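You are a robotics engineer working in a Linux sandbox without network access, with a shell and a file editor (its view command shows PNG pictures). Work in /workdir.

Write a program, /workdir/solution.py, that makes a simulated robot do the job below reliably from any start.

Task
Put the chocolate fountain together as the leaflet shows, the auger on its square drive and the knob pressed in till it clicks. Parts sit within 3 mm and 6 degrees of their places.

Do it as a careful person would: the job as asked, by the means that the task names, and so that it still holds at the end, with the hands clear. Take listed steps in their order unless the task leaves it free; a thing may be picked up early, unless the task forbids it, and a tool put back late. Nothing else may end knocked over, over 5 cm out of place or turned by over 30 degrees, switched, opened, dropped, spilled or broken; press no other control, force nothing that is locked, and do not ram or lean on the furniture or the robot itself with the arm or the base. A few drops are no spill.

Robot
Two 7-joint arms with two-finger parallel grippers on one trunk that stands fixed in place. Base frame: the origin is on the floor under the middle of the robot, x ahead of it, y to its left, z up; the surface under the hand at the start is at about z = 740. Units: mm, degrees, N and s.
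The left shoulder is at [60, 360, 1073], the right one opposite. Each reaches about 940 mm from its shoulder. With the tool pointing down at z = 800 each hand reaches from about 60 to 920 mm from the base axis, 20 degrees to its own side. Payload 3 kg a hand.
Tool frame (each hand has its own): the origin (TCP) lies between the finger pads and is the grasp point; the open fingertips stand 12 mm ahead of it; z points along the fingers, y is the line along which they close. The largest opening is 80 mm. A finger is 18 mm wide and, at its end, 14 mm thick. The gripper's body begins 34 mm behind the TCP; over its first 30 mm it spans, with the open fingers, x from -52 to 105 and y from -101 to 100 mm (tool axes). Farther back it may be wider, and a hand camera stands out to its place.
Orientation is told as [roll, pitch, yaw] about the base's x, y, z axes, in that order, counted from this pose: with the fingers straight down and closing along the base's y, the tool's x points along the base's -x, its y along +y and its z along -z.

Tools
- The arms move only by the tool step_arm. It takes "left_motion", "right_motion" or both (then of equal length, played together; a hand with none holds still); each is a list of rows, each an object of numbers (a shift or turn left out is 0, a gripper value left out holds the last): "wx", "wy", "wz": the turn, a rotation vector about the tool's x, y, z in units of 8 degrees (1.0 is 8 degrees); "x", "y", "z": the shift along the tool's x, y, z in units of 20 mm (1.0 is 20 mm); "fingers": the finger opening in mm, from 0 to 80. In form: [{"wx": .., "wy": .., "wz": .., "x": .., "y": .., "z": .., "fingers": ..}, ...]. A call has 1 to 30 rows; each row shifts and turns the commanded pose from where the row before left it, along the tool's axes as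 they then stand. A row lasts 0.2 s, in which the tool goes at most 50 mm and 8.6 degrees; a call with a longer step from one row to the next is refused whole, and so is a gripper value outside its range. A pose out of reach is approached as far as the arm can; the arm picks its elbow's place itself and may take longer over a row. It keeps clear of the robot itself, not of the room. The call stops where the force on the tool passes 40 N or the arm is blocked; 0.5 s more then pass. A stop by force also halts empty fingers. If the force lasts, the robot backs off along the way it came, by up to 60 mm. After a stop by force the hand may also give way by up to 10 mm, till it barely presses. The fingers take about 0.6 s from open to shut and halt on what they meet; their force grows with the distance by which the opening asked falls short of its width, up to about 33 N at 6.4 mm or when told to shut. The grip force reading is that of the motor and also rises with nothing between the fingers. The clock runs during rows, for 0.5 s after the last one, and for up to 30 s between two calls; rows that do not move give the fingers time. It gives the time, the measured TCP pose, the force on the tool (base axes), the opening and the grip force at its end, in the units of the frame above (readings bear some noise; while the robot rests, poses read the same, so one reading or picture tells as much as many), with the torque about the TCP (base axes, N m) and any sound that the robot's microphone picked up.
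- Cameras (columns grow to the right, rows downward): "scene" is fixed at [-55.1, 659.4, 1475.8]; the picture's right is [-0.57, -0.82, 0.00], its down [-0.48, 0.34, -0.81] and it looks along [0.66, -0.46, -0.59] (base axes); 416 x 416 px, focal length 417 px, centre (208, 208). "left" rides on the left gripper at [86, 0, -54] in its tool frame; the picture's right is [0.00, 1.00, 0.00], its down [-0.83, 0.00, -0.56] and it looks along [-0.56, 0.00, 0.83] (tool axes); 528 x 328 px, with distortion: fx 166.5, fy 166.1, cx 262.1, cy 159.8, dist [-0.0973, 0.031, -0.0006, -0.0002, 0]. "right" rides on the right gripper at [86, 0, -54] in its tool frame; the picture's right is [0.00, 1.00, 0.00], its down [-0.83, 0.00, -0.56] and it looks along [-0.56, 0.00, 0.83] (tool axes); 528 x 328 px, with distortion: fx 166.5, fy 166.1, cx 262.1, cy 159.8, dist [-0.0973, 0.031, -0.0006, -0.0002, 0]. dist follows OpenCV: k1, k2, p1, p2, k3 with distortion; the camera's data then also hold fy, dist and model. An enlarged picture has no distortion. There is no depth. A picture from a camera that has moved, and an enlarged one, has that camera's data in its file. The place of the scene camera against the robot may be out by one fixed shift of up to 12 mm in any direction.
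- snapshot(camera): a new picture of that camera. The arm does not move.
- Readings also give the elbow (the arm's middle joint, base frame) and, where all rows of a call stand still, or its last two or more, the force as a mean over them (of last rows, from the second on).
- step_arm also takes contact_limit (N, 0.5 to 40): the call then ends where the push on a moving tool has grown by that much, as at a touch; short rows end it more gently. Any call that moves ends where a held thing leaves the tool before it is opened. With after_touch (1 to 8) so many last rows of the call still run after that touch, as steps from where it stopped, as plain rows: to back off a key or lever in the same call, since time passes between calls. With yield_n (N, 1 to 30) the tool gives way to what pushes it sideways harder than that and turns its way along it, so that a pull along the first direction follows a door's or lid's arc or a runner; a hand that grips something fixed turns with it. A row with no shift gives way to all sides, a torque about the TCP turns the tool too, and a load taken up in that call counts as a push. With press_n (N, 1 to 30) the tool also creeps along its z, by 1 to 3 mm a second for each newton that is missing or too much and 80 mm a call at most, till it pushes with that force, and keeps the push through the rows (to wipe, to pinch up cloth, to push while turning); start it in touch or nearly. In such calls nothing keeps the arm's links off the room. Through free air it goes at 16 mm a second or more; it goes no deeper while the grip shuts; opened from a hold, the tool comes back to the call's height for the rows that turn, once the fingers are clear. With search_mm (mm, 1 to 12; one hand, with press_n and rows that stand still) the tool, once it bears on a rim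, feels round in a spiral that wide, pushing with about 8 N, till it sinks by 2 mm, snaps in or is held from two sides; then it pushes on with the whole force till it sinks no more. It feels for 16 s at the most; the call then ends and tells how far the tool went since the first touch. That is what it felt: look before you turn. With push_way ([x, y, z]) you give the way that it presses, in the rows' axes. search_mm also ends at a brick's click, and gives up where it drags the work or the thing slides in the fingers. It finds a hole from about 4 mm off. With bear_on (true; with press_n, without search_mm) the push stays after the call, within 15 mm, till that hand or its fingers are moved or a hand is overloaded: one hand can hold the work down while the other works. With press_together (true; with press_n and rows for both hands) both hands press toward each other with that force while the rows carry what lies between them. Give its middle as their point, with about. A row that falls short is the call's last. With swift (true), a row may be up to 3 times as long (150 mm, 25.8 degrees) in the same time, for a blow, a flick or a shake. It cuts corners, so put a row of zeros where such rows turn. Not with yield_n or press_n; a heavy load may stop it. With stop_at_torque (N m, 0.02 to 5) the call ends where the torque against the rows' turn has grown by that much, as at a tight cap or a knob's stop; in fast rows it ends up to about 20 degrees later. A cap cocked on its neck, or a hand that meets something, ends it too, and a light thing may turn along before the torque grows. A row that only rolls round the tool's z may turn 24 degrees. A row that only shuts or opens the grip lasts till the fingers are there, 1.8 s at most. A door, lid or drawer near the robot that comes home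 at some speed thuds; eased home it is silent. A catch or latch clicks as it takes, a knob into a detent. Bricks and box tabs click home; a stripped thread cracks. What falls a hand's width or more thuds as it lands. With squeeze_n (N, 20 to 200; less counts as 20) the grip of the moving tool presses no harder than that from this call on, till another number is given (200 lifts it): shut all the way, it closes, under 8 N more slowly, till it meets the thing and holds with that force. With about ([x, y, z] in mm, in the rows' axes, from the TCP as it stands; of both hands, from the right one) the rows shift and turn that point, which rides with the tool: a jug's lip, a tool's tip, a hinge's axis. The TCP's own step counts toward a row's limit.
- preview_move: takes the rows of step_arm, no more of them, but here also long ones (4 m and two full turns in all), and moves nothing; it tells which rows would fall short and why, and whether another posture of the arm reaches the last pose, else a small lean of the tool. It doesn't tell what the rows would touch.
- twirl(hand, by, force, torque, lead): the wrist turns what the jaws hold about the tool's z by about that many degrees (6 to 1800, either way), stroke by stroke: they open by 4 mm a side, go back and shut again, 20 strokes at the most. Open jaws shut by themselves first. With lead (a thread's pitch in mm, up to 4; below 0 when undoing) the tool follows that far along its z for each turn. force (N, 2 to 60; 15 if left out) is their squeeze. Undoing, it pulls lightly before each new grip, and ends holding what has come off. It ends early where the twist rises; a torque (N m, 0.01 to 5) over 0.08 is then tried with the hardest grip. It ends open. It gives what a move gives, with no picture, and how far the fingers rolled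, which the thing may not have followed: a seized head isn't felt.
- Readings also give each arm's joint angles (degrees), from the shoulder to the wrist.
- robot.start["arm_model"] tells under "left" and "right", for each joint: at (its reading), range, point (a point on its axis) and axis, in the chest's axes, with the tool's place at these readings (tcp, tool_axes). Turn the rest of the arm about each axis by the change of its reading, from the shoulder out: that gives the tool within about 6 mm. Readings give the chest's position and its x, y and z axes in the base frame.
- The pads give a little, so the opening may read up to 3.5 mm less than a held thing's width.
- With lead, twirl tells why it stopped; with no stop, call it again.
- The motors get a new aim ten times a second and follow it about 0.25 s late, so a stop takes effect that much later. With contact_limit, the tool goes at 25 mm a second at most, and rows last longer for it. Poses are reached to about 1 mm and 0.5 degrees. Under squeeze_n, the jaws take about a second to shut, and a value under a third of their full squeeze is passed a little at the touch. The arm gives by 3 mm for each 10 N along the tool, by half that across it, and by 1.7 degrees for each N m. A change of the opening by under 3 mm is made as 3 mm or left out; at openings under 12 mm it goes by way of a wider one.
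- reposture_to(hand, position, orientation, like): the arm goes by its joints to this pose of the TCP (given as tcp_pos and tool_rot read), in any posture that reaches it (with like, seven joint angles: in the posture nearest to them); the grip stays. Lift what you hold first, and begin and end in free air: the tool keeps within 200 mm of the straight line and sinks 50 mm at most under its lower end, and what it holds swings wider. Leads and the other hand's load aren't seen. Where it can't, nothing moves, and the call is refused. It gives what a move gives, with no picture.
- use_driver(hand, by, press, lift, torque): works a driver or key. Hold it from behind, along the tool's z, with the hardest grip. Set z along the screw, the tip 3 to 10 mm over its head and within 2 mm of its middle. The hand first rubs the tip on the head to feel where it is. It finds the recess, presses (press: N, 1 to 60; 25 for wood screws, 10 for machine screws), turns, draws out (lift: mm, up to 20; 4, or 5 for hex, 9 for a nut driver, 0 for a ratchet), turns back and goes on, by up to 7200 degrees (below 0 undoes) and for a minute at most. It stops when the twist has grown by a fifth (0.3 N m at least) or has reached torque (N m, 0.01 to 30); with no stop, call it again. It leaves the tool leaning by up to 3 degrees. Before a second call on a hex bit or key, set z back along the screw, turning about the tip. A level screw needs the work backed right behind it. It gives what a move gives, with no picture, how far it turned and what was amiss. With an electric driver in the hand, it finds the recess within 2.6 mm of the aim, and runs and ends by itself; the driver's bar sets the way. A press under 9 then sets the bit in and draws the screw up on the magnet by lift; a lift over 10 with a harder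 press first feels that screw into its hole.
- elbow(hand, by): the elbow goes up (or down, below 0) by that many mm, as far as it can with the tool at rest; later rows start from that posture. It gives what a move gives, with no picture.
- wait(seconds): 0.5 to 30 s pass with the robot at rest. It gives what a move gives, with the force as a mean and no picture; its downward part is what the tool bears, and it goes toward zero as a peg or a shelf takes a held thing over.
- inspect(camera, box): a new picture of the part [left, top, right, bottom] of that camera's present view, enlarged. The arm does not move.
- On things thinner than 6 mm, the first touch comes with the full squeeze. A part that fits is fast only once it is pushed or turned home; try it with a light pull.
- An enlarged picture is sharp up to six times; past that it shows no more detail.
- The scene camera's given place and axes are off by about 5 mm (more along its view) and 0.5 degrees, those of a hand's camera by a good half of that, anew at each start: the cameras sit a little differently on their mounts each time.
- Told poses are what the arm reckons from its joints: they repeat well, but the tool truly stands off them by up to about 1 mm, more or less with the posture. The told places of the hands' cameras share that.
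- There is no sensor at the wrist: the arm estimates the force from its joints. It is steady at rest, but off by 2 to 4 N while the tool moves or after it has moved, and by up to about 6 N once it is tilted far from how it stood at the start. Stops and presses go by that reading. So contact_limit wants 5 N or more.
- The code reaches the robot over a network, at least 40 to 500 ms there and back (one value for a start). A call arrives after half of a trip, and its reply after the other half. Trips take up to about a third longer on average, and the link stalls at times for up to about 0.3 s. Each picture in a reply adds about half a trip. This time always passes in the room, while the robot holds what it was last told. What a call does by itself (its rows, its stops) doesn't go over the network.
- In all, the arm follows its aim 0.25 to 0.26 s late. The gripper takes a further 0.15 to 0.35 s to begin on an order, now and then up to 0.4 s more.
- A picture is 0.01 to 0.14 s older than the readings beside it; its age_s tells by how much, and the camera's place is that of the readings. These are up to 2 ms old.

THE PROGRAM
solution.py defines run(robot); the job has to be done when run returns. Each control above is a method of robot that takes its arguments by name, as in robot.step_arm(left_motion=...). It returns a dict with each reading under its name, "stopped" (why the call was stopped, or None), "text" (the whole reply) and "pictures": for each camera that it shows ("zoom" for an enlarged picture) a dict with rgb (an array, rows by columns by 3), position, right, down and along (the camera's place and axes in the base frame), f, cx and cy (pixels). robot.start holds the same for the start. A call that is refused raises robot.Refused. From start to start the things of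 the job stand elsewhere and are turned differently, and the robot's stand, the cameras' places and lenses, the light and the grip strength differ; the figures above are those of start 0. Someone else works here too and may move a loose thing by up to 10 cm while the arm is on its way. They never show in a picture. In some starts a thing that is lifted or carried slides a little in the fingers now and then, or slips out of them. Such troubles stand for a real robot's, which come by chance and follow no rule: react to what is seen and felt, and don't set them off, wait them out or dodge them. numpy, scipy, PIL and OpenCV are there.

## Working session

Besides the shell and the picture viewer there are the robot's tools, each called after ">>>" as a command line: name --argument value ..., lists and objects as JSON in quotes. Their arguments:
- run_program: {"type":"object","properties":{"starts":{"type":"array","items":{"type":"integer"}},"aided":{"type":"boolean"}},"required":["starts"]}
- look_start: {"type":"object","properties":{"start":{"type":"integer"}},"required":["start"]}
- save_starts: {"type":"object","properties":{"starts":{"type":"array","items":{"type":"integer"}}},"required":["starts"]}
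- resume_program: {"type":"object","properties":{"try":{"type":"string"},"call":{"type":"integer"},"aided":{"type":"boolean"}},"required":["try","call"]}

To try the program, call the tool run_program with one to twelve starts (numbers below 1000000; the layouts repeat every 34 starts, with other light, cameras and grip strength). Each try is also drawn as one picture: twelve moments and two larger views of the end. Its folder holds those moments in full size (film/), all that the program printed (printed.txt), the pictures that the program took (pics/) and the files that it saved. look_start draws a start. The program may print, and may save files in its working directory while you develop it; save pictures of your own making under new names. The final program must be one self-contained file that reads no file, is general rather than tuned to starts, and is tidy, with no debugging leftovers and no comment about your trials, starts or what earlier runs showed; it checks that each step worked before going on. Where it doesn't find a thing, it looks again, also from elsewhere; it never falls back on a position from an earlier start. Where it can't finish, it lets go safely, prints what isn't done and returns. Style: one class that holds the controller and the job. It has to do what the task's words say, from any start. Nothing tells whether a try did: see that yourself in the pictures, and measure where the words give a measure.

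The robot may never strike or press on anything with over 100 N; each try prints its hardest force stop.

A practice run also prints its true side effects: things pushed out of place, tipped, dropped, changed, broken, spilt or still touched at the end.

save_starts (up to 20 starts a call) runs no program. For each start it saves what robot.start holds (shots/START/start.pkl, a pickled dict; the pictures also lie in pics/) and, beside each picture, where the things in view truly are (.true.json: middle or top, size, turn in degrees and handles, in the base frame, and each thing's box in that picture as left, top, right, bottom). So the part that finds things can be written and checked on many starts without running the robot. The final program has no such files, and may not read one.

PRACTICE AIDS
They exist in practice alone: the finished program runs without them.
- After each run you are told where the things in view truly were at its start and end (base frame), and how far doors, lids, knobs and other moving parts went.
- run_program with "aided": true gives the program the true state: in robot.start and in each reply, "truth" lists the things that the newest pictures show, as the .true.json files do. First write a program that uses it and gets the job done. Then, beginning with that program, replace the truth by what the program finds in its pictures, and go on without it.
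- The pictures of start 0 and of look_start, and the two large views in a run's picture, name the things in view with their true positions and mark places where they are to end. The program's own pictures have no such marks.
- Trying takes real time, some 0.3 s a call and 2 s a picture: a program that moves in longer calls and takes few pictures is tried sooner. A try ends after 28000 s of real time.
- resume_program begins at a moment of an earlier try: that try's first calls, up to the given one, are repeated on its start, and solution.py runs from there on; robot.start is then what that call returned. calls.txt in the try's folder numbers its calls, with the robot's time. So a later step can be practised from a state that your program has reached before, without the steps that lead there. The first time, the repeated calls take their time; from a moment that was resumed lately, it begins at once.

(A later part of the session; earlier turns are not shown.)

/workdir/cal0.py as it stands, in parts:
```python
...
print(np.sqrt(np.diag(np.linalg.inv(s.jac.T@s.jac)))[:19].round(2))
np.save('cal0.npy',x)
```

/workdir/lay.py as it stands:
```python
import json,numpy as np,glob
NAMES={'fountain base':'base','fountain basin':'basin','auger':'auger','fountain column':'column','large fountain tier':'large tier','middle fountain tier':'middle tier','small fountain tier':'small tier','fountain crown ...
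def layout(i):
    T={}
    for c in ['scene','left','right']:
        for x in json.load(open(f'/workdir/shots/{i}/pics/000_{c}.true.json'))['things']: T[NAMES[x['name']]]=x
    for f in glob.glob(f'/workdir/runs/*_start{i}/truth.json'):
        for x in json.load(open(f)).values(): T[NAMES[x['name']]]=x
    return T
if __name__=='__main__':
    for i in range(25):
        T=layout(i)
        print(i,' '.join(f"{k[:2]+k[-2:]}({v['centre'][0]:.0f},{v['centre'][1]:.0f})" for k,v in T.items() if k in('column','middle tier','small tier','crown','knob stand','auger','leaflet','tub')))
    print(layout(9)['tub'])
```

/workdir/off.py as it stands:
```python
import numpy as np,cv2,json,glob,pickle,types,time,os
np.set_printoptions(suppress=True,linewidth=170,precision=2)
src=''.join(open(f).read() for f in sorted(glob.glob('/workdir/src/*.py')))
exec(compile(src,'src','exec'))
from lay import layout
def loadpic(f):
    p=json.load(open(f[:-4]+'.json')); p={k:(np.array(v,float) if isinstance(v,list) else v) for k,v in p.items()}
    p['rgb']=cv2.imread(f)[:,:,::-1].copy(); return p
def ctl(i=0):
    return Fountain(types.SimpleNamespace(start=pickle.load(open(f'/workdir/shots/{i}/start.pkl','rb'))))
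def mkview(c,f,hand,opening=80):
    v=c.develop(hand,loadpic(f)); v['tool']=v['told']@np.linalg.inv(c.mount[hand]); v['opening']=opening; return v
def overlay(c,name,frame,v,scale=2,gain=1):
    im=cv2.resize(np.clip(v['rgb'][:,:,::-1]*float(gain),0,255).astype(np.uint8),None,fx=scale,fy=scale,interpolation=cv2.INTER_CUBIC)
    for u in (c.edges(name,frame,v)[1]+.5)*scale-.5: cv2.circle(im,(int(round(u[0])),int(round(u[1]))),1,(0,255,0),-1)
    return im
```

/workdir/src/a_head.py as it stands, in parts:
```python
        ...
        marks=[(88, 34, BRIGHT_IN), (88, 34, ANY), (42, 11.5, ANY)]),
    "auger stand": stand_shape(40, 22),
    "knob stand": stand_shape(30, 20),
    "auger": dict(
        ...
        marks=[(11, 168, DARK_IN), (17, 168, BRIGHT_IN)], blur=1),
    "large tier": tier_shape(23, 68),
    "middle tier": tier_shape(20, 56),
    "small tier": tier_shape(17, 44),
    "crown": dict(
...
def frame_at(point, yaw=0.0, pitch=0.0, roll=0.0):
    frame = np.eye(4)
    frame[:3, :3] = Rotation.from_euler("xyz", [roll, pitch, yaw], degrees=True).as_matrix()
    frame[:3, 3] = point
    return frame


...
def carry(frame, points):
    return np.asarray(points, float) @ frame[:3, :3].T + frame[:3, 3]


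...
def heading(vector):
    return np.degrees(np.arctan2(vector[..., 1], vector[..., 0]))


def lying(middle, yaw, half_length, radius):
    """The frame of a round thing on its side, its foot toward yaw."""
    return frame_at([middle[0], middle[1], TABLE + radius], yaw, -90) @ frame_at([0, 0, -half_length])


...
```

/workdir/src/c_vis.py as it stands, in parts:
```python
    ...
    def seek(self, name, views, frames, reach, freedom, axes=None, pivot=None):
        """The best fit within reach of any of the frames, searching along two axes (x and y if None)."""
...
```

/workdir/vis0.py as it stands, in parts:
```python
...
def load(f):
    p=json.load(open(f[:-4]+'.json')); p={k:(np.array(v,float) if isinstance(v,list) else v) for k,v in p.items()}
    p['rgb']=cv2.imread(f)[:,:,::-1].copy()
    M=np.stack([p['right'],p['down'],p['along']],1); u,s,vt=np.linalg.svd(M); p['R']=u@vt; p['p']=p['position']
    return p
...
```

View /tmp/m.png

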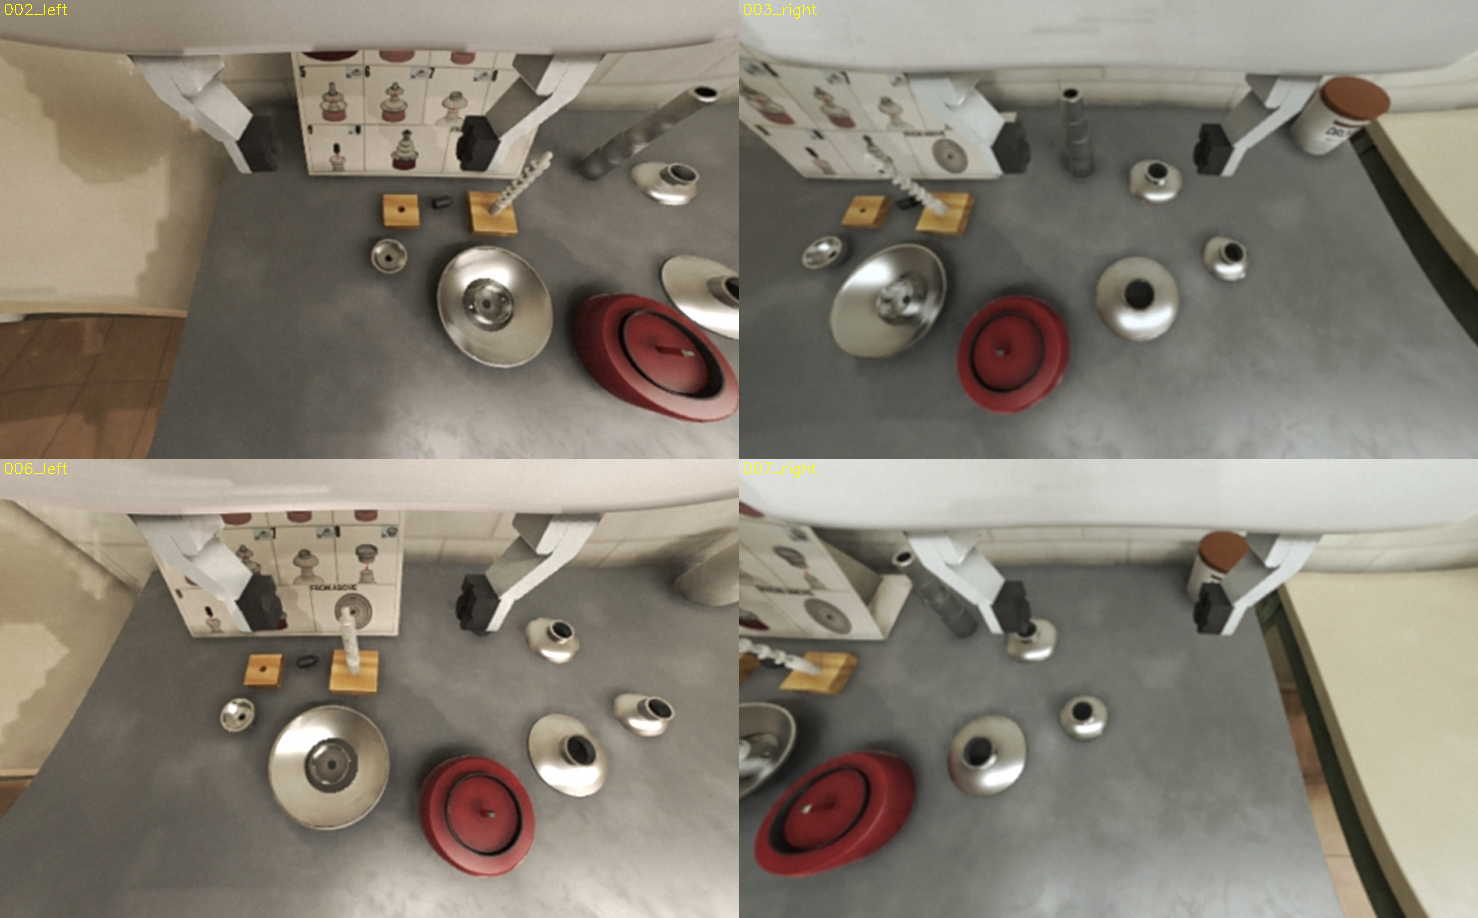

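View /tmp/m2.png

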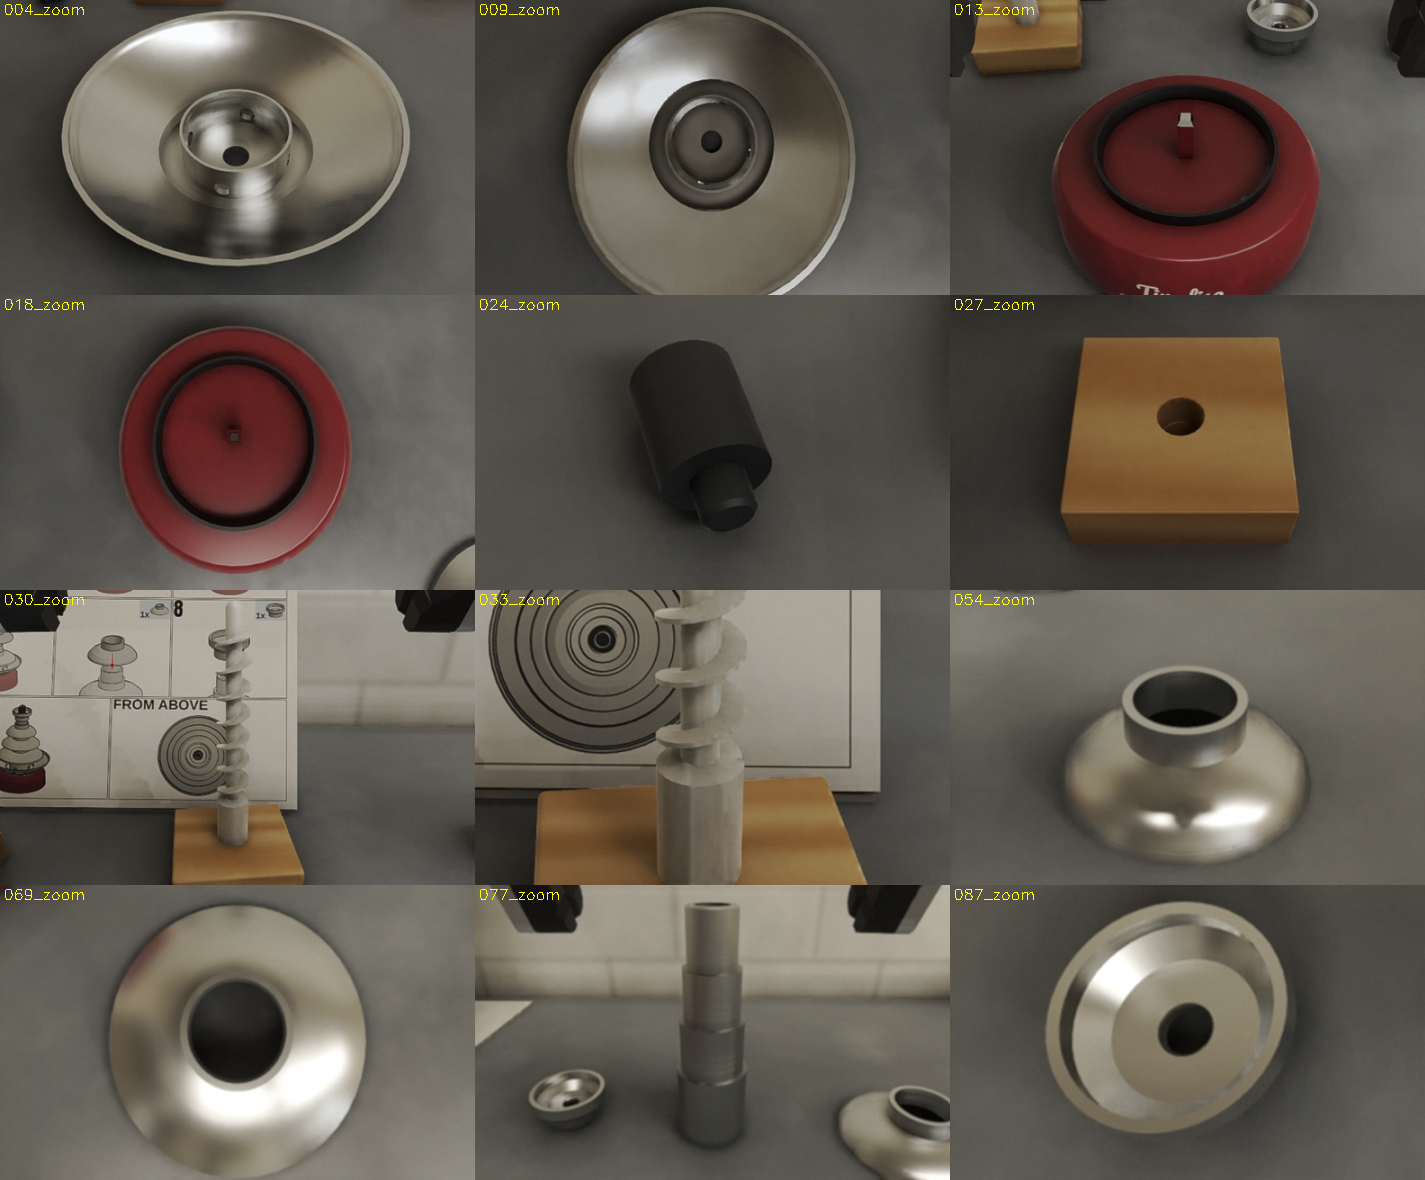

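```bash
cd /workdir; cat cal0.py | head -60; cat > t_fit.py <<'E'
from off import *
c=ctl(0); T=layout(0)
x=np.load('cal0.npy')
for h,k in (('left',5),('right',12)):
    f=np.eye(4); f[:3,:3]=Rotation.from_rotvec(x[k+3:k+6],degrees=True).as_matrix(); f[:3,3]=x[k:k+3]; c.trim[h]=f
cases=[('basin','left',[4,5,9,10]),('base','left',[13,14,18,19]),('knob stand','left',[27]),('auger','left',[30,31,33]),('small tier','right',[54,57]),('middle tier','right',[60,64]),('large tier','right',[69,72]),('column','right',[77,78,79,84]),('crown','right',[87,92]),('knob','left',[24]),('drive','left',[13,14,18,19]),('auger stand','left',[30,33])]
ims=[]
for n,h,ks in cases:
    t=T['base' if n=='drive' else n]; ce=np.array(t['centre'],float)
    for k in ks:
        v=mkview(c,f'runs/007_start0/pics/{k:03d}_zoom.png',h)
        t0=time.time()
        z=TABLE+(22 if n=='auger' else 0)
        p=np.r_[ce[:2]+[4,-3],z]
        turns=SHAPES[n].get('turns',[0])
        frames=[frame_at(p,y) for y in turns]
        fr=[3,3,.01,.01,.01,10 if len(frames)>1 else .01]
        if n=='knob': frames=[lying(p,y,19.5,11) for y in range(0,360,15)]
        F,q=c.seek(n,[v],frames,10,fr)
        mid=carry(F,[0,0,19.5]) if n=='knob' else F[:3,3]
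        print(n,k,'q %.2f'%q,(mid-ce)[:2],'yaw %.1f'%(heading(-F[:3,2]) if n=='knob' else heading(F[:3,0])),t.get('turn',t.get('yaw')),'%.2fs'%(time.time()-t0))
        o=overlay(c,n,F,v,1); cv2.putText(o,f'{n} {k}',(3,14),0,.5,(0,255,255)); ims.append(cv2.copyMakeBorder(o,0,328-o.shape[0],0,528-o.shape[1],0))
while len(ims)%4: ims.append(ims[0]*0)
M=np.vstack([np.hstack(ims[i:i+4]) for i in range(0,len(ims),4)])
cv2.imwrite('/tmp/m.png',M[:328*4]); cv2.imwrite('/tmp/m2.png',M[328*4:])
print(T['knob'])
E
python3 t_fit.py
```

```text
from vis0 import *
np.set_printoptions(suppress=True,linewidth=160)
F=sorted(glob.glob('runs/008_start0/pics/*zoom.png'))
pics=[load(f) for f in F[:20]]
a=np.linspace(0,2*np.pi,120,endpoint=False)
for p in pics:
    im=p['rgb'].astype(np.float32); p['rgb0']=p['rgb']
    p['rgb']=np.dstack([im[...,0]-im[...,1],im[...,1],im[...,2]*0])
    grads(p,0.8)
def outn(p,c,r,z,aa):
    P,T=circ(c,r,z,aa); u,n=normals(p,P,T); s=np.sign(((u-proj(p,np.r_[c,z]))*n).sum(1)); return u,n*s[:,None]
def matchs(p,c,r,z,ch,w):
    u,n=outn(p,c,r,z,a); s=np.arange(-w,w+.01,.1)
    m=samp(p,u[:,None]+s[None,:,None]*n[:,None],n[:,None])[...,ch]
    i=m.argmax(1); ok=(i>0)&(i<len(s)-1)&(m.max(1)>4)
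    return u+s[i][:,None]*n,n,ok
x=np.r_[611,76,47,49.3,799,np.zeros(14)]
def unpack(x): return x[:2],x[2:5],[x[5:12],x[12:19]]
shifts=[]
for p in pics:
    best=[]
    for dx in np.arange(-6,6.1,.5):
        for dy in np.arange(-6,6.1,.5):
            cc=x[:2]+[dx,dy]
            best.append((samp(p,*outn(p,cc,x[2],x[4],a))[:,1].mean()+samp(p,*outn(p,cc,x[3],x[4],a))[:,0].mean(),dx,dy))
    shifts.append(max(best)); 
E=np.zeros((20,3)); E[:,:2]=np.array(shifts)[:,1:]
for it in range(4):
    c,g,D=unpack(x); obs=[]
    for i,p in enumerate(pics):
        q=corr(p,D[i//10])
        for j in range(2):
            u,n,ok=matchs(q,c+E[i,:2],g[j],g[2]+E[i,2],1-j,5 if it<2 else 3)
            obs.append((i,j,a[ok],u[ok],n[ok]))
    def res(y,sig=0.1):
        c,g,D=unpack(y[:19]); out=[]; E=y[19:].reshape(-1,3)
        Q=[corr(p,D[i//10]) for i,p in enumerate(pics)]
        for i,j,aa,u,n in obs:
            r=((proj(Q[i],circ(c,g[j],g[2],aa)[0]+E[i])-u)*n).sum(1)
            out.append(np.sign(r)*np.sqrt(2*(np.sqrt(1+r*r)-1))/2)
        return np.r_[np.concatenate(out),np.concatenate(D)/np.tile([3,3,3,.3,.3,.3,.01],2),y[19:]/0.4]
    s=least_squares(res,np.r_[x,np.zeros(60)]); x=s.x[:19]; E=s.x[19:].reshape(-1,3)
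    print(np.round(x,2),2*np.median(abs(s.fun)))
print(np.round(E,2), E.std(0))
print(np.sqrt(np.diag(np.linalg.inv(s.jac.T@s.jac)))[:19].round(2))
np.save('cal0.npy',x)
basin 4 q 0.94 [1.42 0.22] yaw -0.0 166.0 0.04s
basin 5 q 0.96 [1.54 0.12] yaw -0.0 166.0 0.04s
basin 9 q 0.95 [0.92 0.03] yaw 0.0 166.0 0.02s
basin 10 q 0.80 [ 1.02 -0.02] yaw 0.0 166.0 0.03s
base 13 q 0.78 [1.7 0.2] yaw -0.0 -92.0 0.03s
base 14 q 0.00 [ 3.64 -9.43] yaw 0.0 -92.0 0.01s
base 18 q 1.00 [1.37 0.3 ] yaw -0.0 -92.0 0.02s
base 19 q 0.00 [ -5.64 -12.64] yaw 0.0 -92.0 0.01s
knob stand 27 q 0.96 [0.03 0.76] yaw 0.2 -90.0 0.34s
auger 30 q 0.76 [-0.32  1.26] yaw -120.3 -83.0 0.17s
auger 31 q 0.80 [-2.15  1.26] yaw -130.2 -83.0 0.29s
auger 33 q 0.84 [-1.68  1.08] yaw -136.0 -83.0 0.55s
small tier 54 q 0.98 [ 0.6  -0.01] yaw -0.0 20.0 0.03s
small tier 57 q 0.95 [-0.24 -0.05] yaw 0.0 20.0 0.02s
middle tier 60 q 0.99 [ 1.52 -0.34] yaw -0.0 -149.0 0.03s
middle tier 64 q 0.98 [ 0.42 -0.1 ] yaw -0.0 -149.0 0.02s
large tier 69 q 0.88 [-0.43 -0.64] yaw 0.0 92.0 0.03s
large tier 72 q 0.98 [ 0.24 -0.61] yaw -0.0 92.0 0.02s
column 77 q 0.61 [ 0.23 -0.23] yaw 0.0 -67.0 0.04s
column 78 q 0.54 [ 5.83 -0.55] yaw 0.0 -67.0 0.04s
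column 79 q 0.74 [-0.41 -0.14] yaw 0.0 -67.0 0.04s
column 84 q 0.87 [-0.35 -0.08] yaw 0.0 -67.0 0.05s
crown 87 q 0.89 [-0.32  0.25] yaw -0.0 52.0 0.04s
crown 92 q 0.87 [ 0.22 -0.02] yaw -0.0 52.0 0.05s
knob 24 q 0.46 [0.03 0.49] yaw -165.0 -163.0 0.55s
drive 13 q 0.82 [1.83 0.2 ] yaw 87.4 -92.0 0.18s
drive 14 q 0.96 [1.89 0.43] yaw -1.1 -92.0 0.92s
drive 18 q 0.86 [1.33 0.26] yaw 88.5 -92.0 0.13s
drive 19 q 1.00 [1.17 0.18] yaw 88.0 -92.0 0.54s
auger stand 30 q 0.75 [1.4  1.36] yaw 6.9 -83.0 0.12s
auger stand 33 q 0.45 [-1.17  1.31] yaw 7.0 -83.0 0.25s
{'name': 'crown knob', 'centre': [748.0, 486.0, 751.0], 'size': [22.0, 22.0, 39.0], 'yaw': -163.0, 'tilt': 90, 'foot_top_z': [740.0, 762.0], 'box': [501, 153, 530, 169]}
```

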